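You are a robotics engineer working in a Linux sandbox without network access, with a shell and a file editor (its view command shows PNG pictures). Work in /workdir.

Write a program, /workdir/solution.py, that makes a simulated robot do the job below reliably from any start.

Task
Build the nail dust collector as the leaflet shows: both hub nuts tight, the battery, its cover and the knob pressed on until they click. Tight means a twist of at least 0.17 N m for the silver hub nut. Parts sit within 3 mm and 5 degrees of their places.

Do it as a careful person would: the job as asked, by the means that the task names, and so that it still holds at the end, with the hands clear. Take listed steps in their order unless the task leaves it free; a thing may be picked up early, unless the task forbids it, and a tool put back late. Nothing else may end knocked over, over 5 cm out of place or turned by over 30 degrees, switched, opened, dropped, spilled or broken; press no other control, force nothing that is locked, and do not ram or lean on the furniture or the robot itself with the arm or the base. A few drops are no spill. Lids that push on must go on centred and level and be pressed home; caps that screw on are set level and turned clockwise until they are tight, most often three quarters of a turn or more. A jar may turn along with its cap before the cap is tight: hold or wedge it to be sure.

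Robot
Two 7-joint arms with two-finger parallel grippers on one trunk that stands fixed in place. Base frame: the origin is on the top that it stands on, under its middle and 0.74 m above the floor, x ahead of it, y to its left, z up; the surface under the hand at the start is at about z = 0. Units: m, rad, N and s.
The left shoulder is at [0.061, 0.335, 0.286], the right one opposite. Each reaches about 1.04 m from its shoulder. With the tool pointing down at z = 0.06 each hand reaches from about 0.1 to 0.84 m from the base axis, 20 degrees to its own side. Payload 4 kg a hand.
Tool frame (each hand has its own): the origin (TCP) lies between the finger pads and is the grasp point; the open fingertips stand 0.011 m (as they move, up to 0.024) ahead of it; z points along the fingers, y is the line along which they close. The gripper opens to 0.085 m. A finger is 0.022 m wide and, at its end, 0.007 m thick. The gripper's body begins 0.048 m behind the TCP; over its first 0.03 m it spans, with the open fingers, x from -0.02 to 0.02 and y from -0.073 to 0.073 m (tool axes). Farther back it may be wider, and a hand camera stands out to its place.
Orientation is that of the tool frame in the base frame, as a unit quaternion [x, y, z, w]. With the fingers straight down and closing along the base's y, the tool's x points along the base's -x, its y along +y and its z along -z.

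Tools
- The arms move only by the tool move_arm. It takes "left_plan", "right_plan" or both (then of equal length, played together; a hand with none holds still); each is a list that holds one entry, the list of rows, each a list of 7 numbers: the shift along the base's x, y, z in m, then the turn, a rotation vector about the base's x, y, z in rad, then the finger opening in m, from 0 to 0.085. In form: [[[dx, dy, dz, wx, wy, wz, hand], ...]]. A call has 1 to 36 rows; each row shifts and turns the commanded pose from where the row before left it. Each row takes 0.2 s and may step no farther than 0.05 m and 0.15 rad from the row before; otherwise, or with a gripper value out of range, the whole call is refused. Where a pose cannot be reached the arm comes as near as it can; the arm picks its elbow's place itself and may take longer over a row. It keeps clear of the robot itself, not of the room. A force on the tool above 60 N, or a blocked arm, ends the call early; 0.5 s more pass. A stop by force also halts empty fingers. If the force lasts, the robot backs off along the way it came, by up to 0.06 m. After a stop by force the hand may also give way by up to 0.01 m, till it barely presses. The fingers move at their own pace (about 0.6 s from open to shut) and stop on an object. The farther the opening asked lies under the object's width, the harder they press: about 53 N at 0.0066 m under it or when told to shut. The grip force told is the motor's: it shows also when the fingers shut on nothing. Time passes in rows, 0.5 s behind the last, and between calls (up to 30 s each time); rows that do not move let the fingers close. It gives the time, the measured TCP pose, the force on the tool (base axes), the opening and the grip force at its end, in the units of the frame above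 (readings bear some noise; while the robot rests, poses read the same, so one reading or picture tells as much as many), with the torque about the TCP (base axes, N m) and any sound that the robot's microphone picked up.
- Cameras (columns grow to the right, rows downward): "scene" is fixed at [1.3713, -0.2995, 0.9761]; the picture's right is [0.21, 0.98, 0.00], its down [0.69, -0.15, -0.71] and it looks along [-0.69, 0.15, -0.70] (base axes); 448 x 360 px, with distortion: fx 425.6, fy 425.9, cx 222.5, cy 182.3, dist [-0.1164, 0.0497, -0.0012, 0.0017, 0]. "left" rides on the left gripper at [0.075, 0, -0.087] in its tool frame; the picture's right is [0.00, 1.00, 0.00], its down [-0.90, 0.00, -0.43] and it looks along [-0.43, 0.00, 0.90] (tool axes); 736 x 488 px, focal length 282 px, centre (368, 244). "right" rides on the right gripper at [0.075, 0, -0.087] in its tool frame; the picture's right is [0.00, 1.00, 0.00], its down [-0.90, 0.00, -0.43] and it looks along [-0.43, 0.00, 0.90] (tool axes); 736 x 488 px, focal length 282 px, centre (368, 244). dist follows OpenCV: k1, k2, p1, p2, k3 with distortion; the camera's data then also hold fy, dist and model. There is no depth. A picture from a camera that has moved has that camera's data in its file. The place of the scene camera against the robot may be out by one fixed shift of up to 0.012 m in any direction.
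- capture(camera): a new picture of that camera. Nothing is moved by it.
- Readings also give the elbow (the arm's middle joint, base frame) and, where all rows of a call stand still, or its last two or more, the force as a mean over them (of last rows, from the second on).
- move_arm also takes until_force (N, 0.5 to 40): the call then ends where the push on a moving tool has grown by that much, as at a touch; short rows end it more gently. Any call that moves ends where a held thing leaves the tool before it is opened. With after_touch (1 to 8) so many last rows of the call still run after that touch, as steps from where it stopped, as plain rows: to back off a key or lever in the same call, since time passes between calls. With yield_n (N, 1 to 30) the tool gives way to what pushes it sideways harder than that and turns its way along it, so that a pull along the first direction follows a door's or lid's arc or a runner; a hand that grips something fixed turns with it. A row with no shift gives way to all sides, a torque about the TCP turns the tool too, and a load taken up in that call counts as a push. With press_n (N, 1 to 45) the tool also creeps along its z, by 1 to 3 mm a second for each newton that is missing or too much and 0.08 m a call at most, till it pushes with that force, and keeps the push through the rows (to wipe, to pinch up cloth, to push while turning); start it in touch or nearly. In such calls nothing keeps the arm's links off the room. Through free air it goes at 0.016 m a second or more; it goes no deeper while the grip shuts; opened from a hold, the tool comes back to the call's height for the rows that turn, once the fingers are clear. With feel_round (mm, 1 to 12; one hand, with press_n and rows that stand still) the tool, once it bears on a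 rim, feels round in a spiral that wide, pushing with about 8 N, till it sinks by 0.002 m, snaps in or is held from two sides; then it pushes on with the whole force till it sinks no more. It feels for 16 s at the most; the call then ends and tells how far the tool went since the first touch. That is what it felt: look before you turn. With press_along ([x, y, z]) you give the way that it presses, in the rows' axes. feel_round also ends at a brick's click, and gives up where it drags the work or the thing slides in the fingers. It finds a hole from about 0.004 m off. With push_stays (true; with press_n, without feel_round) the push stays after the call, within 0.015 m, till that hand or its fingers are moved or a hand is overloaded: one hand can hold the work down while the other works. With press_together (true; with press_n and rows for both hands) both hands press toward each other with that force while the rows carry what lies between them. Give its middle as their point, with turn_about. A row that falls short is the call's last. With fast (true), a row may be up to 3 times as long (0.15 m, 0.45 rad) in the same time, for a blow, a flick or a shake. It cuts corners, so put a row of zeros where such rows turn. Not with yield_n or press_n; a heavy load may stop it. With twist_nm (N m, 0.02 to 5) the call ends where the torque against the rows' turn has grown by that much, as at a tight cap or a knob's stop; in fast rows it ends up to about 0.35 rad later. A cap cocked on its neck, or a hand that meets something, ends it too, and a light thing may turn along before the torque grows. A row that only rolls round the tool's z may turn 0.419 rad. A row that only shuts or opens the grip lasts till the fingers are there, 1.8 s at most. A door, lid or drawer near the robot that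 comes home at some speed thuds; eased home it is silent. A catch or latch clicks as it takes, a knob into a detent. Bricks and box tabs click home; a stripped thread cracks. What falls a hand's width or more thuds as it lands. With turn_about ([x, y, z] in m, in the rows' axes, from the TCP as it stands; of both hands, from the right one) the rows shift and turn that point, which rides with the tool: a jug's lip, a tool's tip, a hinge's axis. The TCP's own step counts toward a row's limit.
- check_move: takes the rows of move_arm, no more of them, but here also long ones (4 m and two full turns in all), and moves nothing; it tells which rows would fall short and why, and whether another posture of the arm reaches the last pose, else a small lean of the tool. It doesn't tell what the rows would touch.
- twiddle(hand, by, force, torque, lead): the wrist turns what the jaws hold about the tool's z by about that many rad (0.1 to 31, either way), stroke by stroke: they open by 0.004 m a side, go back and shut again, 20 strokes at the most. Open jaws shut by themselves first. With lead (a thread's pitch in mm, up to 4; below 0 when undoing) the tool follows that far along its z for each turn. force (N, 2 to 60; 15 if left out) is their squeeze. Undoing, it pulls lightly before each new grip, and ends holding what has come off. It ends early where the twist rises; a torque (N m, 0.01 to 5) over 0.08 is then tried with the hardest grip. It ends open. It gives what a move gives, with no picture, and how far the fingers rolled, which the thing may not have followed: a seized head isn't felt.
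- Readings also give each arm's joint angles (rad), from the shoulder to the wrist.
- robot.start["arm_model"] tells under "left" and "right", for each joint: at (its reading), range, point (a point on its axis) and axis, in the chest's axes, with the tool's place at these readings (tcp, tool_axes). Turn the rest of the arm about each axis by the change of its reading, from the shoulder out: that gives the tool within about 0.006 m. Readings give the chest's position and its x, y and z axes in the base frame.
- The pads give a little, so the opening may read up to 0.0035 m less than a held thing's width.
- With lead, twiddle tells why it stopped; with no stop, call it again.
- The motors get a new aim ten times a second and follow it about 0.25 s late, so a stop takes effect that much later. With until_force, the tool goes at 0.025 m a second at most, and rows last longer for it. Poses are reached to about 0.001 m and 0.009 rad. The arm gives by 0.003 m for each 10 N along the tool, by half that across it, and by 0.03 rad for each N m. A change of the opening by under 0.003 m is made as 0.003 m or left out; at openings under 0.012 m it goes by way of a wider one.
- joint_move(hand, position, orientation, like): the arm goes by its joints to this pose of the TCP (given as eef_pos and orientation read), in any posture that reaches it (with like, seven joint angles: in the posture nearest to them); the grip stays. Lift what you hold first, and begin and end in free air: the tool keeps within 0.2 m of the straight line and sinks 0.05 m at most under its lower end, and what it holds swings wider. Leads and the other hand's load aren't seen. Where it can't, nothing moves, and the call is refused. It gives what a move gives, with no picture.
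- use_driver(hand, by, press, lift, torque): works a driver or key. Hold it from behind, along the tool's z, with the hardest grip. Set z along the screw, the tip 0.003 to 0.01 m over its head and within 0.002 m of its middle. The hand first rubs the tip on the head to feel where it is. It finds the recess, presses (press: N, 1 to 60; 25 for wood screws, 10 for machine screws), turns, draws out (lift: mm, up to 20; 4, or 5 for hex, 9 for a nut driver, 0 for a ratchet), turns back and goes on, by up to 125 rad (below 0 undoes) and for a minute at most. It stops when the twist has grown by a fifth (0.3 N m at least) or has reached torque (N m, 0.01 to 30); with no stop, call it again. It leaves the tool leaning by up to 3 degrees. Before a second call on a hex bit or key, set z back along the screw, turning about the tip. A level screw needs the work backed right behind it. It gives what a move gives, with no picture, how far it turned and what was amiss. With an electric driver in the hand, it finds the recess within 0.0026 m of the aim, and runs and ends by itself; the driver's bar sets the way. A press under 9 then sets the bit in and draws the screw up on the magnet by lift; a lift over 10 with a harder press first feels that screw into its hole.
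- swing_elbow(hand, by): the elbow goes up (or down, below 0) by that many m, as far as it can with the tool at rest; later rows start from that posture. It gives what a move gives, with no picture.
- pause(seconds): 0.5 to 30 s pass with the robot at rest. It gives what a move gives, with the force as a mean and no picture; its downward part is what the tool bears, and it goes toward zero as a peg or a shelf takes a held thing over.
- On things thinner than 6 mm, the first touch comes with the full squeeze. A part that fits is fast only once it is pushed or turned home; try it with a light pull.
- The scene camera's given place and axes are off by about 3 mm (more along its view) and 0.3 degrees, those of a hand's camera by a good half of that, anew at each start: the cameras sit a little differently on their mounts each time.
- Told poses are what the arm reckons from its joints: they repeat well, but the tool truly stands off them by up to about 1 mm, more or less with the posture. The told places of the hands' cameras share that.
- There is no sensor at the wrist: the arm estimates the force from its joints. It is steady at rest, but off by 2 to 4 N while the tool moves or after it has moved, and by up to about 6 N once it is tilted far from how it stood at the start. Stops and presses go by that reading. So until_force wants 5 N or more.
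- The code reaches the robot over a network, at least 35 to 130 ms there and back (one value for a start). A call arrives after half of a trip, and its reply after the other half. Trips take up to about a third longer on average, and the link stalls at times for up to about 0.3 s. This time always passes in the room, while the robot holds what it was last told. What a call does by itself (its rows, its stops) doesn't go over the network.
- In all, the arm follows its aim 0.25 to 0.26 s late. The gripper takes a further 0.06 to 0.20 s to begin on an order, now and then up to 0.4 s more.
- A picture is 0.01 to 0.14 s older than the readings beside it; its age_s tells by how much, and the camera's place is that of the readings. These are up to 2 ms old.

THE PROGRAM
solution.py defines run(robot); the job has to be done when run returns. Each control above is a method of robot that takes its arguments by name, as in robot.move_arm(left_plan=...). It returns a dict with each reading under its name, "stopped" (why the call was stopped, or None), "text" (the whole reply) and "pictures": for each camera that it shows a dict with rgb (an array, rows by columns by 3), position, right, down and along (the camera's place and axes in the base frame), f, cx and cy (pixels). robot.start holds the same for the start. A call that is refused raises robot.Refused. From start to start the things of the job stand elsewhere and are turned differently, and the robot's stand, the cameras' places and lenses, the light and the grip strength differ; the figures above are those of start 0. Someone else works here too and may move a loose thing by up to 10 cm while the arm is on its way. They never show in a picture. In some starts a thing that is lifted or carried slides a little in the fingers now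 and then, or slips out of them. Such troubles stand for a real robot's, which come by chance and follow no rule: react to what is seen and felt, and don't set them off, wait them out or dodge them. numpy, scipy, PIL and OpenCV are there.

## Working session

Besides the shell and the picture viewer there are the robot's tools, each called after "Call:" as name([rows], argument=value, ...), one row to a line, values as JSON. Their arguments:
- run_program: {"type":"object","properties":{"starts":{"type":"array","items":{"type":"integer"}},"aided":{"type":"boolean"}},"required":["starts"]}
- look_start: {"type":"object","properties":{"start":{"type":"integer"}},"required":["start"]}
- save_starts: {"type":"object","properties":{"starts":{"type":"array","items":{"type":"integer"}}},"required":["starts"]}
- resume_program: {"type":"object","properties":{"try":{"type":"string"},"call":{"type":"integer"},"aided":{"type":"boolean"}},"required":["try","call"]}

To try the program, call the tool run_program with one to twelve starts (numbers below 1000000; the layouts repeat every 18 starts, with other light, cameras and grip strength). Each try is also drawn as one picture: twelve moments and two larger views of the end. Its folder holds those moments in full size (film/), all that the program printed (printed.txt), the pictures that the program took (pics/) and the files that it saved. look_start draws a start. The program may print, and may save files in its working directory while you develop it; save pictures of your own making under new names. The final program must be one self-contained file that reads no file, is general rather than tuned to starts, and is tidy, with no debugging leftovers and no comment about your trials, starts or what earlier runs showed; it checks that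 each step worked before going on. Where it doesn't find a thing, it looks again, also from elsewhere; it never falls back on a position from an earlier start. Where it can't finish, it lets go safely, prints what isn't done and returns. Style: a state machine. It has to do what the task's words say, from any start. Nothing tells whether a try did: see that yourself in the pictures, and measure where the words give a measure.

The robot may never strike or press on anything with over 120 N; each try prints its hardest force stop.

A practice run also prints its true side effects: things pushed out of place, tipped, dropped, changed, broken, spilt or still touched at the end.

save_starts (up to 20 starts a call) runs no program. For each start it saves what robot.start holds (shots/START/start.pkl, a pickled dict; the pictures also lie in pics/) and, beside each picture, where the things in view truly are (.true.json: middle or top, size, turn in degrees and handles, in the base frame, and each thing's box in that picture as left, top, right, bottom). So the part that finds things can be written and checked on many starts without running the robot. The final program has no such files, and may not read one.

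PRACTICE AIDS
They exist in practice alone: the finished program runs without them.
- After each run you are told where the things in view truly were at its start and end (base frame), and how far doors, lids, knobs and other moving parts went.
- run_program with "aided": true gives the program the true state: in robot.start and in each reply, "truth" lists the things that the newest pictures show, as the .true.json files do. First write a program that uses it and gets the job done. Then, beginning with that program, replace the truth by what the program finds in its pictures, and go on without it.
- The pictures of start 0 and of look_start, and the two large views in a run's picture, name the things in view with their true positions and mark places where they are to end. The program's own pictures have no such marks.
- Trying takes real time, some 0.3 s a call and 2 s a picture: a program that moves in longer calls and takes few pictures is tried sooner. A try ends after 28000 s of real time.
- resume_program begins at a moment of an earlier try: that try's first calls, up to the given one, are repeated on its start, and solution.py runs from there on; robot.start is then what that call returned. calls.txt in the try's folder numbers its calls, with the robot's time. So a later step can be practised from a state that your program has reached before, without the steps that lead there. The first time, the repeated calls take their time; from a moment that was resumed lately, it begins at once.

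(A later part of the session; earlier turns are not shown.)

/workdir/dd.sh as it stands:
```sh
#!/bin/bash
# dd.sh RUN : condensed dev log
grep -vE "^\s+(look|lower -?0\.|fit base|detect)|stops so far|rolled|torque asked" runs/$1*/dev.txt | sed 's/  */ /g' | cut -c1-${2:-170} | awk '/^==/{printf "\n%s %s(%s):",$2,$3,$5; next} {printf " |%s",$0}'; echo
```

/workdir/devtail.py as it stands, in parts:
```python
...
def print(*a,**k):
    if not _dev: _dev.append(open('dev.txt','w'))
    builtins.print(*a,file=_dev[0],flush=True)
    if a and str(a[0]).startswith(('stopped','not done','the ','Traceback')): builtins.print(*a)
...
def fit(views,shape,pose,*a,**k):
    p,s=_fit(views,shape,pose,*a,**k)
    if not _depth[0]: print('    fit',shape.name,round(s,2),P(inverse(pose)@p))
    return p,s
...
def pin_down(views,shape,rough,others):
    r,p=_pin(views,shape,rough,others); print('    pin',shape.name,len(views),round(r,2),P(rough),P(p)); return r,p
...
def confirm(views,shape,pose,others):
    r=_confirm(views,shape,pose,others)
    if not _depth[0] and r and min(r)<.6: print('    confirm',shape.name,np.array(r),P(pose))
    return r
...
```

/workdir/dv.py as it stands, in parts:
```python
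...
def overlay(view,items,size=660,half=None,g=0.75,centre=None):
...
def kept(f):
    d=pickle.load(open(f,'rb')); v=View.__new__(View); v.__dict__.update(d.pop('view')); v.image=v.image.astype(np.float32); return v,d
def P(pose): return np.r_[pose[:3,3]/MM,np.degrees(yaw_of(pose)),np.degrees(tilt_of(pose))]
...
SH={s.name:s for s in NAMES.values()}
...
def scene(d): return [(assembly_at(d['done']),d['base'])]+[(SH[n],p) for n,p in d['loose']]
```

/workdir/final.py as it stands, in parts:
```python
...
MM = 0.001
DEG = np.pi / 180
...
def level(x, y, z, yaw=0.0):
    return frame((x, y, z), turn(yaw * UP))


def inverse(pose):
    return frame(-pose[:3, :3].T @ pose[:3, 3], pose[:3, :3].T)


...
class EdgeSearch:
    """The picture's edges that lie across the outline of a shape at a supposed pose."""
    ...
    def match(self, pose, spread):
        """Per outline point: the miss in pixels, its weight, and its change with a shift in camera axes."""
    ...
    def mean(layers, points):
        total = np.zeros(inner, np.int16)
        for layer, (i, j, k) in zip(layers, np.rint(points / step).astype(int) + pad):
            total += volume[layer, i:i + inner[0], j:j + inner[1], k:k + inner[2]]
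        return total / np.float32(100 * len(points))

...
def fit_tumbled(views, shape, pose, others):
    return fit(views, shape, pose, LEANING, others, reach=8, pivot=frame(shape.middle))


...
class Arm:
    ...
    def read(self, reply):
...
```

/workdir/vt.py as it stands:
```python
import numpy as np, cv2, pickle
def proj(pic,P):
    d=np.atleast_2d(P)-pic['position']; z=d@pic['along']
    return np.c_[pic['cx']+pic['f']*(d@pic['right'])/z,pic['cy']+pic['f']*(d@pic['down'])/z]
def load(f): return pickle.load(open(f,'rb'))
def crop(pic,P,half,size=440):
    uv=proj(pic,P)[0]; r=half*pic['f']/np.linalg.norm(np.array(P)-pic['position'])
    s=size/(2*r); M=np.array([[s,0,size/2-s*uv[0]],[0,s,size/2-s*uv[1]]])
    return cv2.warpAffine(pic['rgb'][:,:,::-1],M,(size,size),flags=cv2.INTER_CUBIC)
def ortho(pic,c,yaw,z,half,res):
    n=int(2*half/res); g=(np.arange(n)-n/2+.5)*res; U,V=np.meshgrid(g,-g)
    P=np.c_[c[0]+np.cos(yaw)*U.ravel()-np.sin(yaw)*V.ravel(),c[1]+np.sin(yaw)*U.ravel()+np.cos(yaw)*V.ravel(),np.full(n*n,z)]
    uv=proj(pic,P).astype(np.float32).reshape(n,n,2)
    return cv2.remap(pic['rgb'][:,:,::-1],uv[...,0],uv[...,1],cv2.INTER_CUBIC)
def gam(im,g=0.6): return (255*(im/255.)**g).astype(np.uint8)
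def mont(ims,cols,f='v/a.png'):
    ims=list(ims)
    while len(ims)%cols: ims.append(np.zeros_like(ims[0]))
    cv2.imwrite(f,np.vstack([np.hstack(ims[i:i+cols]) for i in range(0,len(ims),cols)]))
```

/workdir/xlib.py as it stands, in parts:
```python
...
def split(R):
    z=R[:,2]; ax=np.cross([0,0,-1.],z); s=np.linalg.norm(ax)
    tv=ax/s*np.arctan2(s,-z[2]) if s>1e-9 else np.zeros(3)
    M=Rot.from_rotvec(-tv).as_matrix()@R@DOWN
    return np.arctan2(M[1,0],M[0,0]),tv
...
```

```bash
cd /workdir; for r in 021 022 023 024; do echo "## $r"; ./dd.sh $r 130; done
```

```text
## 021
 |resumed /workdir/runs/016_start28/s0074.pkl 0.0005000000000000143
1 recover(74): |the motor slipped out
1 survey(75): | pin motor 3 0.12 [ 328.5 -138.63 -0. 37.99 0. ] [ 326.29 -138.14 -0. 44.43 0. ] | pin motor 3 0.21 [ 350.99 -127.2 34. 37.81 0. ] [ 358.21 -124.3 34. 40.93 0. ] | pin motor 3 0.2 [ 341. -145.67 8. 34.99 0. ] [ 340.35 -147.06 34. 39.05 0. ] | pin motor 3 0.18 [ 356.7 -175.51 0. 39.64 0. ] [ 360.16 -170.44 0. 45.35 0. ] | pin motor 3 0.15 [ 367.77 -180.48 8. 38.91 0. ] [ 370.66 -180.92 0. 46.19 0. ] | confirm filter [0.74 0.6 0.74 0.74] [334.17 -32.4 8. 135.72 0. ] | pin motor 3 0.28 [321.24 -15.86 34. 44.54 0. ] [321.39 -19.26 34. 39.54 0. ] | pin motor 3 0.32 [334.52 -30.99 34. 44.98 0. ] [333.57 -29.73 0. 43.35 0. ] | pin motor 3 0.44 [391.85 -2.3 8. 70.02 0. ] [389.38 -11.81 9.52 72.62 14.45] | pin motor 3 0.23 [683.87 -46.23 34. 47.86 0. ] [683.54 -43.7 8. 48.92 0. ] | pin motor 3 0.32 [ 629.49 -331.43 -0. 51.76 0. ] [ 627.75 -329.49 34. 45.68 0. ] | confirm filter [0.63 0.75 0.73 0. ] [334.17 -32.4 8. 135.72 0. ] | confirm battery cover [0.75 0.75 0.76 0.48 0.83] [576.72 58.28 8. 135.73 0. ] | pin motor 3 0.29 [ 654.61 -358.88 0. 44.22 0. ] [ 652.57 -364.71 34. 45.99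 0. ] | pin motor 3 0.18 [ 367.79 -179.26 8. 38.52 0. ] [ 369.01 -179.83 0. 45.59 0. ] | pin motor 3 0.22 [ 650.61 -347.84 8. 42.44 0. ] [ 649.32 -350.71 34. 42.87 0. ] | pin motor 3 0.22 [ 640.15 -343.27 -0. 41.27 0. ] [ 638.52 -342.71 34. 37.94 0. ] | pin motor 3 0.19 [ 356.05 -174.42 0. 37.01 0. ] [ 358.35 -168.46 -0. 44.19 0. ]
1 hunt(273): | tumbled motor 5 0.66 [394.84 4.25 24.57 69.69 90.65] middle [385.19 -22.04 24.25] 19 s
1 approach(288): | plan motor [394.84 4.25 24.57 69.69 90.65] 28.4 ('slant', 11, 'lean', 80, 'tip', 32) 0 s
1 salvage(288): | fit motor 0.78 [-0.08 0.01 0.08 -0.09 0.17] | plan motor [394.8 4.18 24.49 69.45 90.55] 28.4 ('slant', 11, 'lean', 80, 'tip', 32) 1 s
1 set_down(313):
1 survey(317): | pin motor 3 0.82 [348.47 82.17 8. 45.13 0. ] [349.01 82.43 8. 45.57 0. ]
1 approach(333): | lower 1.1 [ 0.1 1.6 -0.2] [0.19 0.17] | fit motor 0.79 [-0.2 0.26 0. -0.01 0. ] | rate motor 0.79
1 pick(337): | fit motor 0.92 [ 0.03 -0.38 0. -0.08 0. ] | fit motor 0.94 [0.27 0. 0.39 0.01 0.02]
1 carry(342): | LEFT motor [ 44.13 5.02 42.4 -89.76 0.12]
1 recover(343): |the motor slipped out | ! 344 stopped in row 1 (right hand): the held thing left the tool; the commanded pose is now the measured one
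1 inspect(344): | fit motor 0.7 [-0.02 0.41 0. 0.21 0. ] | rate motor 0.7
1 tick_off(348): |step 2: motor fitted
2 approach(348):
## 022
 |resumed /workdir/runs/016_start26/s0050.pkl 0.0008000000000000021
0 recover(50): |the motor slipped out
0 survey(51): | confirm knob [0.34 0.2 ] [551.73 32.9 8. -0. 0. ] | pin motor 3 0.29 [382.72 10.25 34. 45.12 0. ] [381.32 11.14 8. 47.42 0. ] | lower 1.1 [0. 0.3 1.9] [-0.12 -0.39] | pin knob 3 0.67 [554.86 41.04 0. -0. 0. ] [555.01 39.87 8. -0. 0. ] | pin motor 3 0.31 [357.32 -10.7 34. 44.49 0. ] [356.36 -8.83 -0. 30.65 0. ] | pin motor 3 0.32 [390.43 -48.98 34. 40.61 0. ] [391.18 -50.99 34. 44.49 0. ] | pin motor 3 0.43 [390. -1.79 34. 44.91 0. ] [382. -7. 19.38 44.57 10.12] | pin motor 3 0.4 [354.57 -15.54 34. 44.7 0. ] [353.02 -16.01 0. 45.22 0. ] | pin motor 3 0.35 [342.23 1.02 34. 42.05 0. ] [339.57 0.74 -0. 45.03 0. ] | pin motor 3 0.24 [ 636.37 -327.63 8. 46.86 0. ] [ 631. -327.87 34. 45.12 0. ] | pin motor 3 0.53 [365.29 -24.04 34. 46.55 0. ] [366.13 -33.88 -0. 43.01 0. ] | pin motor 3 0.27 [265.65 74.35 34. 44.79 0. ] [260.15 74.59 -0. 45.73 0. ] | confirm knob [0.72 0.9 0.87 0.4 ] [555.01 39.87 8. -0. 0. ] | pin motor 3 0.23 [ 669.49 -347.31 8. 43.48 0. ] [ 670.69 -348.28 34. 45. 0. ] | pin motor 3 0.25 [260.45 83.28 34. 44.44 0. ] [261.78 81.72 34. 45.84 0. ] | pin motor 3 0.0 [ 85.45 385.67 8. 61.44 0. ] [ 89.01 385.03 8. 52.36 0. ] | pin motor 3 0.34 [545.81 15.02 8. 50.84 0. ] [542.45 19.1 18.44 54.73 12.31] | pin motor 3 0.28 [285.03 58.34 34. 37.16 0. ] [286. 53.97 34. 34.09 0. ]
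0 hunt(247): | tumbled motor 5 0.79 [534.95 7.02 24.23 62.08 53.93] middle [550.98 23. 40.72] 16 s
0 approach(262): | plan motor [534.95 7.02 24.23 62.08 53.93] 25.9 ('slant', 19, 'lean', 40, 'tip', 16) 1 s
0 salvage(262): | fit motor 0.75 [ 0.29 -0.04 -0.17 0.15 0.19] | plan motor [534.93 7.08 23.89 62.18 53.76] 25.9 ('slant', 19, 'lean', 40, 'tip', 16) 1 s
0 set_down(281):
0 survey(285): | pin motor 3 0.82 [494.9 110.66 8. 45.02 0. ] [494.59 110.83 8. 45.05 0. ]
0 approach(301): | fit motor 0.78 [-0.17 0.07 0. -0.08 0. ] | rate motor 0.79
0 pick(305): | fit motor 0.82 [-0.27 -0.29 0. -0.05 0. ] | fit motor 0.83 [0.21 0.02 0.22 0. 0.15]
0 carry(310):
0 align(311): | held 0.9 slid [-0.05 0.01 0.07] [ 0.01 -0.06 -0.05]
0 insert(313): | lower -1.8 [-0.8 -0.8 3.7] [0. 0.4]
0 inspect(319): | fit motor 0.72 [ 0.28 0.18 -0. 0.02 0. ] | rate motor 0.72
0 tick_off(323): |step 1: motor fitted
1 approach(323):
## 023
 |resumed /workdir/runs/016_start30/s0211.pkl 0.0007999999999999396
4 recover(211): |the hub nut slipped out
4 survey(212): | pin hub nut 3 0.34 [ 462.88 -299.18 8. -0. 0. ] [ 460.1 -294.92 8. -0. 0. ] | pin hub nut 3 0.44 [ 443.65 -278.51 -0. -0. 0. ] [ 443.21 -280.08 -0. 0.44 0. ] | pin hub nut 3 0.46 [ 446.33 -289.85 -0. -0. 0. ] [ 449.46 -284.17 -0. 1.56 0. ] | pin hub nut 3 0.35 [580.72 -94.73 34. 0. 0. ] [574.49 -97.98 34. 0.3 0. ] | pin hub nut 3 0.42 [559.27 -85.01 34. -0. 0. ] [558.23 -85.52 21.73 -0. 4.4 ] | pin hub nut 3 0.39 [583.89 -98.33 34. 0. 0. ] [584.25 -96.27 34. 0. 0. ] | pin hub nut 3 0.38 [576.58 -89.87 34. 0. 0. ] [576.68 -90.35 34. -0. 0. ] | pin hub nut 3 0.56 [ 371.89 -210.86 8. 0. 0. ] [ 364.62 -217.51 16.4 2.32 37.04] | pin hub nut 3 0.42 [ 462.32 -304.62 8. -0. 0. ] [ 453.44 -296.59 34. 0.53 0. ] | pin hub nut 3 0.54 [ 444.57 -276.07 8. 0.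 0. ] [ 441.21 -280.04 20.15 0.89 32.44] | pin hub nut 3 0.36 [565.66 -94.52 34. -0. 0. ] [565.11 -90.47 34. 0.05 0. ] | pin hub nut 3 0.47 [ 585.34 -105. 34. 0. 0. ] [ 588.29 -108.13 38.38 0.93 19.27]
4 hunt(374): | tumbled hub nut 5 0.81 [ 570.82 -101.45 32.05 -8.89 90.7 ] middle [574.72 -96.88 31.98] 9 s
4 approach(389): | plan hub nut [ 570.82 -101.45 32.05 -8.89 90.7 ] inf None 1 s | fit hub nut 0.92 [-0.54 -0.5 -0. 0. 0. ] | rate hub nut 0.92
4 pick(393): | lower -1.2 [-0.7 2.4 -0.4] [-0.05 -0.19] | fit hub nut 0.87 [ 0.07 -0.07 -0. 0. 0. ] | fit hub nut 0.89 [ 0.03 0.01 -0.11 0. 0.56]
4 carry(398):
4 align(399): | held 0.87 slid [-0.02 0.02 0.08] [0. 0.37 0. ]
4 align(403): | held 0.89 slid [-0.02 -0.01 0.03] [ 0. 0.12 -0. ]
4 insert(405):
4 inspect(412): | fit hub nut 0.84 [-0.49 0.05 0. 0. 0. ] | rate hub nut 0.84 | fit hub nut 0.6 [-1.31 -0.35 0. 0. 0. ] | rate hub nut 0.59
4 screw(415):
4 screw(419):
4 screw(423):
4 screw(428):
4 tick_off(439): |step 5: hub nut fitted
5 approach(439):
## 024
 |resumed /workdir/runs/016_start33/s0125.pkl 0.0009000000000000535
2 recover(125): |the impeller slipped out
2 survey(126): | pin impeller 3 0.9 [475.23 -34.24 34. -0. 0. ] [479.6 -37.68 43.07 0.3 10.22]
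2 approach(189): | fit impeller 0.88 [-0.12 -0.34 0. 0. 0. ] | rate impeller 0.88
2 pick(192): | fit impeller 0.77 [-0.27 0.3 0. 0. 0. ] | fit impeller 0.8 [ 0.14 -0.2 0.41 -0. 0.16]
2 carry(197):
2 align(198): | held 0.71 slid [ 0.3 -0.01 -0.38] [0. 0.01 0. ]
2 insert(200):
2 inspect(206): | fit impeller 0.91 [-0.03 -0.09 -0. -0. 0. ] | rate impeller 0.91
2 tick_off(210): |step 3: impeller fitted
3 approach(210):
```

```bash
cd /workdir && cat > t18.py <<'E'
exec(open('dv.py').read())
import re
ims=[]
for run,least in (('runs/023_start30',.53),('runs/022_start26',.5)):
    looks=[]
    for l in open(run+'/dev.txt'):
        m=re.match(r'\s+look (\d+)',l)
        if m: looks.append(int(m[1]))
        m=re.match(r'\s+pin ([a-z ]+) (\d) ([\d.]+) \[(.*?)\] \[(.*?)\]',l)
        if m and least<float(m[3])<.6:
            K=[kept(f'{run}/v{n:04d}.pkl') for n in looks[-3:]]; a=np.array(m[4].split(),float); O=scene(K[-1][1]); V=[v for v,_ in K]
            r,p=pin_down(V,SH[m[1]],level(*a[:3]*MM,a[3]*DEG),O); print(round(r,2),P(inverse(O[0][1])@p),np.round(confirm(V,SH[m[1]],p,O),2),round(fit_tumbled(V,SH[m[1]],p,O)[1],2))
            ims+=[overlay(v,[(SH[m[1]],p,O)],260,half=55) for v in V]
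mont(ims,3)
E
python t18.py
```

```text
0.56 [  24.13  162.33    7.12 -134.76   30.81] [0.55 0.6  0.54] 0.58
0.54 [ -73.01  153.29   11.88 -133.85   32.34] [0.49 0.55 0.57] 0.54
0.53 [148.01  43.52  -8.01 -91.39   0.01] [0.56 0.42 0.62] 0.51
```

View /workdir/v/a.png

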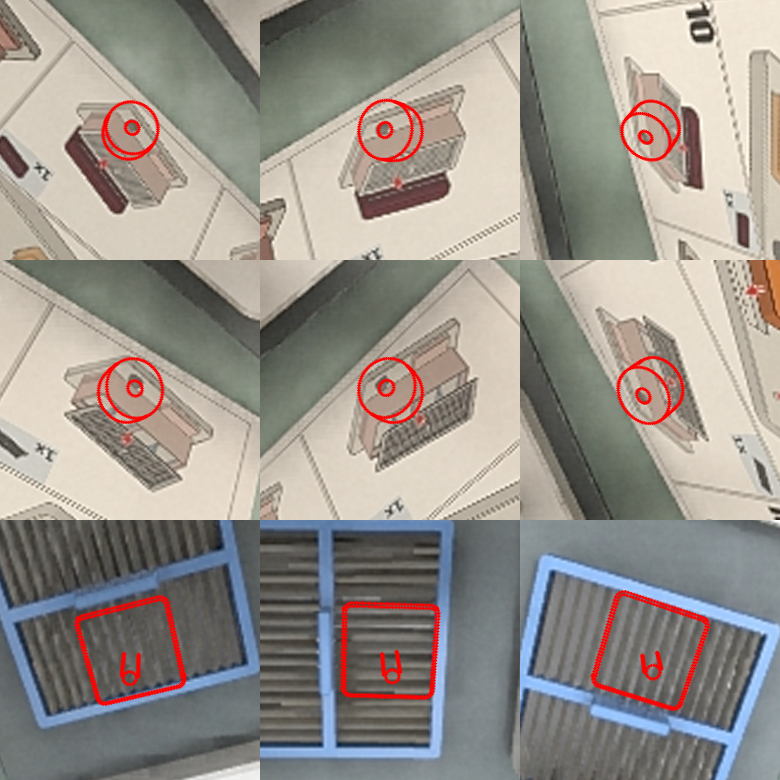

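```bash
cd /workdir && cat > t23.py <<'E'
exec(open('dv.py').read())
import re,sys
out=[]
for run in sys.argv[2:]:
    looks=[]
    for l in open(run+'/dev.txt'):
        m=re.match(r'\s+look (\d+)',l)
        if m: looks.append(int(m[1]))
        m=re.match(r'\s+pin ([a-z ]+) (\d) ([\d.]+) \[(.*?)\] \[(.*?)\]',l)
        if m and float(m[3])>.38 and int(m[2]):
            K=[kept(f'{run}/v{n:04d}.pkl') for n in looks[-int(m[2]):]]; a=np.array(m[4].split(),float); O=scene(K[-1][1]); V=[v for v,_ in K]; sh=SH[m[1]]
            r,p=pin_down(V,sh,level(*a[:3]*MM,a[3]*DEG),O); C=[]
            for v in V:
                q=fit([v],sh,p,others=O,reach=3)[0]; S=EdgeSearch(v,sh,q,O,6)
                if len(S.points)>8:
                    f=lambda o:(np.sqrt(S.strengths)*np.exp(-.5*((S.offsets-o)/.8)**2)).max(1)@S.weights/S.weights.sum()
                    C.append([np.mean([f(o) for o in (-5,-4,-3,3,4,5)]),np.min([np.mean([f(o*k) for o in (3,4,5)]) for k in(1,-1)])])
            print(run[5:],sh.name,round(r,2),np.mean(C,0),P(inverse(O[0][1])@p).round()[[0,1,2,4]],flush=True)
E
export OMP_NUM_THREADS=1 OPENBLAS_NUM_THREADS=1
(python t23.py x runs/02[0-4]* runs/019_start55 > v/p1.txt & python t23.py x runs/019_start60 runs/018_start4[2358] runs/018_start50 > v/p2.txt; wait); cat v/p1.txt v/p2.txt | sed 's/  */ /g' | sort -k2,2 | awk '{printf "%s%s",$0,(NR%2?"   ||   ":"\n")}' | sed 's/_start/_/g'
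```

```text
018_45 battery 0.74 [0.07 0.07] [ -81. -141. -0. 0.]   ||   018_45 battery cover 0.71 [0.15 0.11] [ 59. -192. 0. 0.]
019_60 hub nut 0.36 [0.24 0.22] [-33. -72. 23. 41.]   ||   019_60 hub nut 0.39 [0.28 0.26] [-37. -76. 26. 0.]
019_60 hub nut 0.51 [0.28 0.26] [-259. -222. -8. 0.]   ||   019_60 hub nut 0.52 [0.28 0.24] [-259. -221. -8. 0.]
019_60 hub nut 0.8 [0.19 0.17] [-36. -66. 20. 36.]   ||   019_60 hub nut 0.83 [0.19 0.17] [-36. -65. 19. 35.]
019_60 hub nut 0.84 [0.18 0.16] [-36. -65. 19. 35.]   ||   019_60 hub nut 0.85 [0.19 0.16] [-36. -66. 19. 36.]
020_60 hub nut 0.85 [0.18 0.15] [-36. -66. 20. 35.]   ||   020_60 hub nut 0.91 [0.14 0.12] [ 141. -110. -0. 0.]
023_30 hub nut 0.38 [0.4 0.39] [-76. 150. -8. 0.]   ||   023_30 hub nut 0.39 [0.39 0.37] [-81. 151. -8. 0.]
023_30 hub nut 0.4 [0.36 0.34] [-43. -78. 26. 0.]   ||   023_30 hub nut 0.4 [0.39 0.36] [-51. -69. 26. 0.]
023_30 hub nut 0.42 [0.33 0.32] [-19. -66. 14. 7.]   ||   023_30 hub nut 0.45 [0.4 0.36] [-93. 156. 26. 0.]
023_30 hub nut 0.54 [0.4 0.39] [-73. 153. 12. 32.]   ||   023_30 hub nut 0.56 [0.38 0.37] [ 24. 162. 7. 31.]
018_43 impeller 0.84 [0.2 0.18] [333. -62. -1. 11.]   ||   018_45 impeller 0.75 [0.13 0.11] [324. -67. 0. 13.]
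024_33 impeller 0.9 [0.18 0.16] [ 70. -38. 35. 10.]   ||   018_50 knob 0.82 [0.22 0.2 ] [ 146. -135. 0. 0.]
022_26 knob 0.67 [0.27 0.25] [ 67. -143. 0. 0.]   ||   018_42 motor 0.7 [0.24 0.2 ] [ 45. -132. -8. 0.]
018_42 motor 0.71 [0.24 0.23] [ 43. -131. -0. 0.]   ||   018_42 motor 0.83 [0.29 0.28] [ 330. -180. -2. 18.]
018_43 motor 0.74 [0.22 0.21] [ 251. -165. 0. 0.]   ||   018_45 motor 0.51 [0.29 0.27] [ 54. 167. -4. 20.]
018_45 motor 0.65 [0.17 0.15] [ 264. -178. 0. 0.]   ||   018_45 motor 0.65 [0.18 0.15] [ 184. -178. 0. 0.]
018_45 motor 0.65 [0.18 0.17] [ 184. -178. 0. 0.]   ||   018_45 motor 0.65 [0.19 0.17] [ 184. -178. 0. 0.]
018_45 motor 0.67 [0.19 0.17] [ 184. -178. 0. 0.]   ||   018_48 motor 0.76 [0.18 0.17] [ 265. -177. -0. 0.]
019_55 motor 0.39 [0.38 0.36] [170. 33. -8. 0.]   ||   019_55 motor 0.73 [0.31 0.25] [44. 4. 19. 8.]
019_55 motor 0.75 [0.3 0.24] [45. 4. 19. 9.]   ||   019_55 motor 0.76 [0.28 0.22] [45. 4. 20. 10.]
019_60 motor 0.71 [0.21 0.2 ] [ 38. -130. -0. 0.]   ||   019_60 motor 0.86 [0.26 0.25] [ 330. -180. -1. 17.]
021_28 motor 0.44 [0.3 0.27] [145. -10. 3. 17.]   ||   021_28 motor 0.82 [0.22 0.21] [240. -51. 0. 0.]
022_26 motor 0.38 [0.36 0.35] [170. 40. -8. 0.]   ||   022_26 motor 0.41 [0.33 0.31] [156. 13. 11. 10.]
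022_26 motor 0.53 [0.41 0.34] [148. 44. -8. 0.]   ||   022_26 motor 0.82 [0.21 0.2 ] [ 160. -150. 0. 0.]
018_48 wrist rest 0.84 [0.13 0.11] [-221. -61. -0. 0.]   ||   
```

```bash
cd /workdir; ls; wc -l src/*.py; cat build.sh
```

```text
build.sh
dd.sh
devtail.py
dv.py
ed.py
final.py
margins.py
pics
rep.sh
runs
shots
slips.py
solution.py
src
src_old1
src_old2
src_old3
src_old4
src_old5
src_old6
src_old7
start0
t.py
t10.py
t11.py
t12.py
t13.py
t14.py
t15.py
t16.py
t17.py
t18.py
t19.py
t2.py
t20.py
t21.py
t22.py
t23.py
t3.py
t4.py
t5.py
t6.py
t7.py
t8.py
t9.py
tum.py
v
vt.py
x1.py
x2.py
x3.py
x4.py
x5.py
x6.py
x7.py
x8.py
xh.py
xlib.py
  143 src/arm.py
  126 src/geom.py
  502 src/job.py
  184 src/kit.py
  184 src/plan.py
  169 src/search.py
   87 src/tumble.py
  182 src/vision.py
 1577 total
#!/bin/bash
# build.sh [final | dev [python lines to append]]
cd /workdir
cat src/geom.py src/kit.py src/vision.py src/search.py src/tumble.py src/arm.py src/plan.py src/job.py > final.py
if [ "$1" = final ]; then cp final.py solution.py; else cat final.py devtail.py > solution.py; echo "$2" >> solution.py; fi
python -c "import solution" && wc -l final.py
```

```bash
cd /workdir; cat src/geom.py src/kit.py
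```

```text
import copy
from collections import Counter
from functools import lru_cache

import cv2
import numpy as np
from scipy.spatial.transform import Rotation

MM = 0.001
DEG = np.pi / 180
UP = np.array([0.0, 0.0, 1.0])


# ---------------------------------------------------------------- geometry

def wrap(angle, period=2 * np.pi):
    return (angle + period / 2) % period - period / 2


def turn(rotvec):
    return Rotation.from_rotvec(rotvec).as_matrix()


def rotvec_of(matrix):
    return Rotation.from_matrix(matrix).as_rotvec()


def frame(position=(0, 0, 0), axes=None):
    pose = np.eye(4)
    pose[:3, 3] = position
    if axes is not None:
        pose[:3, :3] = axes
    return pose


def level(x, y, z, yaw=0.0):
    return frame((x, y, z), turn(yaw * UP))


def inverse(pose):
    return frame(-pose[:3, :3].T @ pose[:3, 3], pose[:3, :3].T)


def apply(pose, points):
    return np.asarray(points) @ pose[:3, :3].T + pose[:3, 3]


def shifted(pose, shift):
    return frame(pose[:3, 3] + shift, pose[:3, :3])


def at_height(pose, z):
    return shifted(pose, (z - pose[2, 3]) * UP)


def yaw_of(pose):
    return np.arctan2(pose[1, 0] - pose[0, 1], pose[0, 0] + pose[1, 1])


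def tilt_of(pose):
    return np.arccos(np.clip(pose[2, 2], -1, 1))


def gap_between(a, b):
    return np.linalg.norm(a[:2, 3] - b[:2, 3])


def is_near(a, b, distance, angle):
    between = inverse(a) @ b
    return np.linalg.norm(between[:3, 3]) < distance and np.linalg.norm(rotvec_of(between[:3, :3])) < angle


def rounded_distance(x, y, block):
    """Signed distance from the outline of a block, in its plane."""
    cx, cy, width, depth, radius = block[:5]
    a = np.abs(x - cx) - width / 2 + radius
    b = np.abs(y - cy) - depth / 2 + radius
    return np.hypot(np.maximum(a, 0), np.maximum(b, 0)) + np.minimum(np.maximum(a, b), 0) - radius


def rounded_outline(cx, cy, width, depth, radius, z, spacing):
    """Evenly spaced points and their tangents, anticlockwise round a rounded rectangle."""
    half = np.array([width / 2 - radius, depth / 2 - radius])
    points, tangents = [], []
    for side, signs in enumerate(((1, 1), (-1, 1), (-1, -1), (1, -1))):
        start = side * np.pi / 2
        corner = half * signs
        count = int(round(radius * np.pi / 2 / spacing))
        count = max(count, 4) if half.max() < 1e-6 else count
        for angle in start + (np.arange(count) + 0.5) / max(count, 1) * np.pi / 2:
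            points.append(corner + radius * np.array([np.cos(angle), np.sin(angle)]))
            tangents.append([-np.sin(angle), np.cos(angle)])
        outward = np.array([-np.sin(start), np.cos(start)])
        along = np.array([-outward[1], outward[0]])
        length = 2 * half[side % 2]
        count = int(round(length / spacing))
        for travel in (np.arange(count) + 0.5) / max(count, 1) * length:
            points.append(corner + radius * outward + travel * along)
            tangents.append(along)
    points, tangents = np.array(points), np.array(tangents)
    return np.c_[points + (cx, cy), np.full(len(points), z)], np.c_[tangents, np.zeros(len(points))]


def helix(diameter, bottom, top):
    angles = np.arange(12) * np.pi / 6
    return np.c_[diameter / 2 * np.cos(angles), diameter / 2 * np.sin(angles), np.linspace(bottom, top, 12)]


def hidden(points, eye, blocks, margin):
    """Which points are screened from the eye by upright blocks, all given in one frame."""
    ray = eye - points
    ray[np.abs(ray) < 1e-9] = 1e-9
    screened = np.zeros(len(points), bool)
    for block in blocks:
        cx, cy, width, depth, _, bottom, top = block
        low = np.array([cx - width / 2, cy - depth / 2, bottom]) - margin
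        high = np.array([cx + width / 2, cy + depth / 2, top]) + margin
        a, b = (low - points) / ray, (high - points) / ray
        enter = np.maximum(np.minimum(a, b).max(1), 0)
        leave = np.minimum(np.maximum(a, b).min(1), 1)
        hit = np.flatnonzero((enter < leave) & ~screened)
        steps = enter[hit, None] + (leave - enter)[hit, None] * np.linspace(0.02, 0.98, 9)
        x, y = (points[hit, k, None] + steps * ray[hit, k, None] for k in (0, 1))
        screened[hit] = (rounded_distance(x, y, block) < margin).any(1)
    return screened


# ---------------------------------------------------------------- the kit

BOARD_TOP = 8 * MM
BOARD = np.array([0, -62, 650, 340, 20]) * MM


class Shape:
    """A part's model, given in mm with the origin in the middle of its underside.

    An outline is (x, y, width, depth, corner radius, z, weight), a block is (x, y, width, depth,
    corner radius, bottom, top). Blocks screen the view; with the bulk they are what a finger can hit.
    The face shows the part's colour; the mark is a shaft or bore (diameter, bottom, top) that stands
    out from the face. A grip is (x, y, fingertip height, heading, width, cost).
    A column (width, corner radius, bottom, top) is a piece whose flanks show. The clarity is the
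    share of the outlines that shows against the part's own colour. A compact part may come to rest
    on any side, and the fingers can take it from any side.
    """

    def __init__(self, name, period, outlines, blocks, face, colour, grips=(), bulk=(), mark=None, columns=(),
                 clarity=1.0, compact=False):
        self.name, self.period, self.colour, self.grips = name, period * DEG, colour, grips
        self.clarity, self.compact = clarity, compact
        self.blocks = np.array(blocks, float) * MM
        self.solids = np.array([*blocks, *bulk], float) * MM
        self.height = outlines[0][5] * MM
        self.top = self.blocks[:, 6].max()
        self.middle = self.top / 2 * UP
        self.radius = np.hypot(*outlines[0][2:4]) / 2 * MM if period else outlines[0][2] / 2 * MM
        spacing = np.clip(self.radius / 25, 1 * MM, 2.5 * MM)
        traced = [rounded_outline(*np.array(outline[:6], float) * MM, spacing) for outline in outlines]
        self.points = np.vstack([points for points, _ in traced])
        self.tangents = np.vstack([tangents for _, tangents in traced])
        self.weights = np.concatenate([np.full(len(t[0]), float(o[6])) for t, o in zip(traced, outlines)])
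        self.face = np.vstack([rounded_outline(*np.array(ring, float) * MM, 2 * spacing)[0] for ring in face])
        self.mark = None if mark is None else helix(*np.array(mark, float) * MM)
        self.columns = [(rounded_outline(0, 0, *np.array([width, width, radius, 0, 0.5]) * MM)[0],
                         np.arange(bottom, top) * MM) for width, radius, bottom, top in columns]
        self.footprint = traced[0][0][::3] * (1, 1, 0)
        self.hull = np.vstack([self.footprint] + [rounded_outline(*block[:5], block[6], 3 * spacing)[0]
                                                  for block in self.blocks])

    def edges(self, eye):
        """The points, tangents and weights of the outlines and flanks that face an eye in the shape's frame."""
        edges = [(self.points, self.tangents, self.weights)]
        for ring, heights in self.columns:
            bearings = np.angle((eye - ring) @ (1, 1j, 0) * (eye @ (1, -1j, 0)))
            for flank in ring[[bearings.argmin(), bearings.argmax()]] if np.ptp(bearings) < 1 else ():
                edges.append((flank + np.outer(heights, UP), np.tile(UP, (len(heights), 1)), np.ones(len(heights))))
        points, tangents, weights = map(np.concatenate, zip(*edges))
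        rays = (eye - points) / np.linalg.norm(eye - points, axis=1, keepdims=True)
        weights = weights * np.linalg.norm(np.cross(tangents, rays), axis=1)
        keep = ~hidden(points, eye, self.blocks, -0.2 * MM)
        return points[keep], tangents[keep], weights[keep]

    def turned_like(self, pose, other):
        """Of the poses that look the same for this shape, the one that is turned most like another."""
        spin = wrap(yaw_of(other) - yaw_of(pose))
        return pose @ level(0, 0, 0, spin - wrap(spin, self.period) if self.period else spin)

    def with_part(self, part, seat, weight):
        """This shape with a part fixed to it, whose outlines count by the weight."""
        whole = copy.copy(self)
        offset = np.r_[seat[:2], 0, 0, 0, seat[2], seat[2]]
        whole.blocks = np.vstack([self.blocks, part.blocks + offset])
        whole.solids = np.vstack([self.solids, part.solids + offset])
        whole.hull = np.vstack([self.hull, part.hull + seat])
        whole.points = np.vstack([self.points, part.points + seat])
        whole.tangents = np.vstack([self.tangents, part.tangents])
        whole.weights = np.r_[self.weights, weight * part.weights]
        return whole


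def disc(diameter, *rest):
    return (0, 0, diameter, diameter, diameter / 2) + rest


POCKET = np.array([-40, -72, 65, 31, 0]) * MM
ROUND_THE_POCKET = [(0, 20.7, 200, 154.6), (0, -92.7, 200, 10.6), (-86.2, -72, 27.6, 31), (46.2, -72, 107.6, 31)]
BASE = Shape(
    "base", 360,
    [(0, 0, 200, 196, 12, 24.5, 1)]
    + [(x, 5, 35.2, 35.2, 3, 26, 0.7) for x in (-44.5, 44.5)] + [(-40, -72, 67.2, 33.2, 3, 26, 0.7)]
    + [(x, 5, 32.8, 32.8, 2, 24.7, 1) for x in (-44.5, 44.5)] + [(-40, -72, 64.8, 30.8, 2, 24.7, 1)],
    [(0, 0, 200, 196, 12, 0, 12), (60, -72, 6, 6, 3, 26, 37)] + [(*wall, 0, 12, 22) for wall in ROUND_THE_POCKET]
    + [(x, 76, 9.4, 9.4, 4.7, 26, 42) for x in (-50, 50)]
    + [(x, y, 8, 8, 0, 26, 34) for x in (-82.5, 82.5) for y in (-33, 43)],
    [(0, 0, 186, 184, 10, 26), (0, 10, 30, 100, 5, 26)], "white",
    bulk=[(*wall, 0, 12, 26) for wall in ROUND_THE_POCKET])
MOTOR = Shape(
    "motor", 90,
    [(0, 0, 32, 32, 3, 25, 0.8), (0, 0, 30.2, 30.2, 2, 26, 0.4), disc(4, 57, 1.5)]
    + [(0, 0, 32, 32, 3, z, 0.6) for z in (19.4, 6.4, 1)],
    [(0, 0, 32, 32, 3, 1, 25), disc(5, 25, 56)],
    [(0, 0, 24, 24, 3, 26), (0, 0, 16, 16, 3, 26)], "black",
    [(0, 0, 12, 0, 32, 0)], mark=(0, 31, 56), columns=[(5, 2.5, 27, 56), (32, 3, 2, 25)], clarity=0.88, compact=True)
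IMPELLER = Shape(
    "impeller", 0,
    [disc(72, 2, 0.5), disc(20, 19.7, 1), disc(6.4, 20, 1)],
    [disc(20, 0, 19.5), disc(72, 0, 2)],
    [disc(14, 20), disc(40, 2), disc(60, 2)], "teal",
    [(0, 0, 10.5, 0, 20, 0)], [disc(72, 0, 9)])
NUT = Shape(
    "hub nut", 0,
    [disc(24.4, 12, 1), disc(6.3, 12, 1.5), disc(24, 0, 0.3), disc(6.3, 0, 1.5)],
    [disc(24, 0, 12)],
    [disc(13, 12), disc(18, 12)], "silver",
    [(0, 0, 1.7, 0, 24, 0), (0, 0, 7.5, 0, 24, 9)], mark=(4.8, 12, 12), columns=[(24.4, 12.2, 1, 12)], compact=True)
BATTERY = Shape(
    "battery", 180,
    [(0, 0, 64, 30, 3, 23, 1), (0, 0, 62.4, 28.3, 2, 24, 0.5), (0, 0, 64, 30, 3, 0.6, 0.8)],
    [(0, 0, 64, 30, 3, 1, 23)],
    [(0, 0, 56, 23, 2, 24), (0, 0, 40, 2, 0, 24)], "orange",
    [(0, 0, 10, 0, 30, 0), (0, 0, 10, 90, 64, 1)], compact=True)
KNOB = Shape(
    "knob", 0,
    [disc(22, 16, 1), disc(23.7, 0, 1)],
    [disc(22, 0, 16), disc(23.7, 0, 3)],
    [disc(4, 16), disc(10, 16), disc(16, 16)], "black",
    [(0, 0, 4, 0, 24, 0)], columns=[(22.6, 11.3, 4, 16)], compact=True)
COVER = Shape(
    "battery cover", 180,
    [(0, 0, 72, 38, 5, 12.2, 1), (0, 0, 68.5, 34.4, 3.5, 14, 0.5), (0, 0, 72, 38, 5, 0.3, 0.8)],
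    [(0, 0, 72, 38, 5, 0, 12.2), (0, 0, 68.5, 34.4, 3.5, 12, 14)],
    [(0, 0, 62, 28, 3, 14), (0, 0, 44, 10, 0, 14)], "pink",
    [(0, 0, 2.5, 0, 38, 0), (0, 0, 2.5, 90, 72, 1)])
SHROUD = Shape(
    "shroud", 180,
    [(0, 0, 182, 93, 5, 75, 1), (0, 0, 174, 85, 1, 74, 0.7), (0, 0, 4, 85, 0, 66.7, 0.5),
     (0, 0, 182, 93, 5, 0, 1)],
    [(0, y, 174, 4, 0, 0, 74) for y in (-44.5, 44.5)] + [(x, 0, 4, 85, 0, 0, 74) for x in (-89, 89)]
    + [(0, 0, 4, 85, 0, 0, 66.7)],
    [(0, 0, 178, 89, 3, 75), (0, 0, 174, 85, 0, 62)], "pink",
    [(0, 0, 48, 90, 4, 0), (89, 0, 55, 90, 4, 2)] + [(x, 44.5, 55, 0, 4, 1) for x in (-20, 20)])
FILTER = Shape(
    "filter", 180,
    [(0, 0, 83, 83, 3, 12, 1)] + [(x, 0, 36, 76, 0, 12, 1) for x in (-20, 20)] + [(0, 0, 83, 83, 3, 0, 0.5)],
    [(0, 0, 83, 83, 3, 0, 12), (0, 0, 4, 28, 0, 12, 25)],
    [(0, 0, 79.5, 79.5, 1, 12), (0, 0, 0.5, 76, 0, 12)], "blue",
    [(0, 0, 14, 90, 4, 0), (0, 0, 14, 0, 28, 2)])
GRILLE = Shape(
    "grille", 180,
    [(0, 0, 182, 93, 6, 8.3, 1), (0, 0, 165.6, 76.6, 0, 8.3, 0.8)],
    [(0, 0, 182, 93, 6, 6, 8.3), (0, 0, 172, 83, 2, 0, 6), (0, 0, 6, 32, 0, 8, 20)],
    [(0, 0, 174, 85, 3, 8.3)], "steel",
    [(0, 0, 10, 90, 6, 0), (0, 0, 10, 0, 32, 2)])
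REST = Shape(
    "wrist rest", 180,
    [(0, 0, 160, 34, 12, 72, 1), (0, 0, 156, 30.4, 11, 76.6, 0.4), (0, 0, 145.8, 20, 9, 80, 1),
     (0, 0, 158, 34, 10, 0, 1)],
    [(0, 0, 160, 34, 12, 20, 72), (0, 0, 158, 34, 10, 0, 20), (0, 0, 145.8, 20, 9, 72, 80)],
    [(0, 0, 150, 25, 10, 78), (0, 0, 130, 8, 3, 80)], "maroon",
    [(0, 0, 68, 0, 34, 0)], clarity=0.8)


class Step:
    """A step of the leaflet. Places and the heights of the part's underside are in mm on the base.

    The part meets its guides at entry, goes down to stop in the fingers and ends at home. Its
    outlines then help to place later parts, by a weight that is low where it sits loosely.
    """

    def __init__(self, shape, x, y, entry, stop, home, finish=None, push=10, weight=0.5):
        self.shape, self.finish, self.push, self.weight = shape, finish, push, weight
        self.seat = np.array([x, y, home]) * MM
        self.entry, self.stop = entry * MM, stop * MM

    def place(self, base, pose, height):
        """The pose over the seat that a part reaches from its own with the least turn."""
        return self.shape.turned_like(base @ level(*self.seat[:2], height), pose)


FANS = (-44.5, 44.5)
STEPS = (
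    [Step(MOTOR, x, 5, 26, 16, 12) for x in FANS]
    + [Step(IMPELLER, x, 5, 69, 38, 38) for x in FANS]
    + [Step(NUT, x, 5, 69, 64, 58, "screw") for x in FANS]
    + [Step(BATTERY, -40, -72, 26, 19, 12, "click", push=22),
       Step(KNOB, 60, -72, 37, 27, 26, "click"),
       Step(COVER, -40, -72, 36, 27, 26, "click"),
       Step(SHROUD, 0, 5, 34, 26, 26, weight=1.0)]
    + [Step(FILTER, x, 5, 101, 74, 74, weight=0.02) for x in FANS]
    + [Step(GRILLE, 0, 5, 101, 95, 95, weight=0.1),
       Step(REST, 0, 76, 42, 37.5, 26, "sink")])
```

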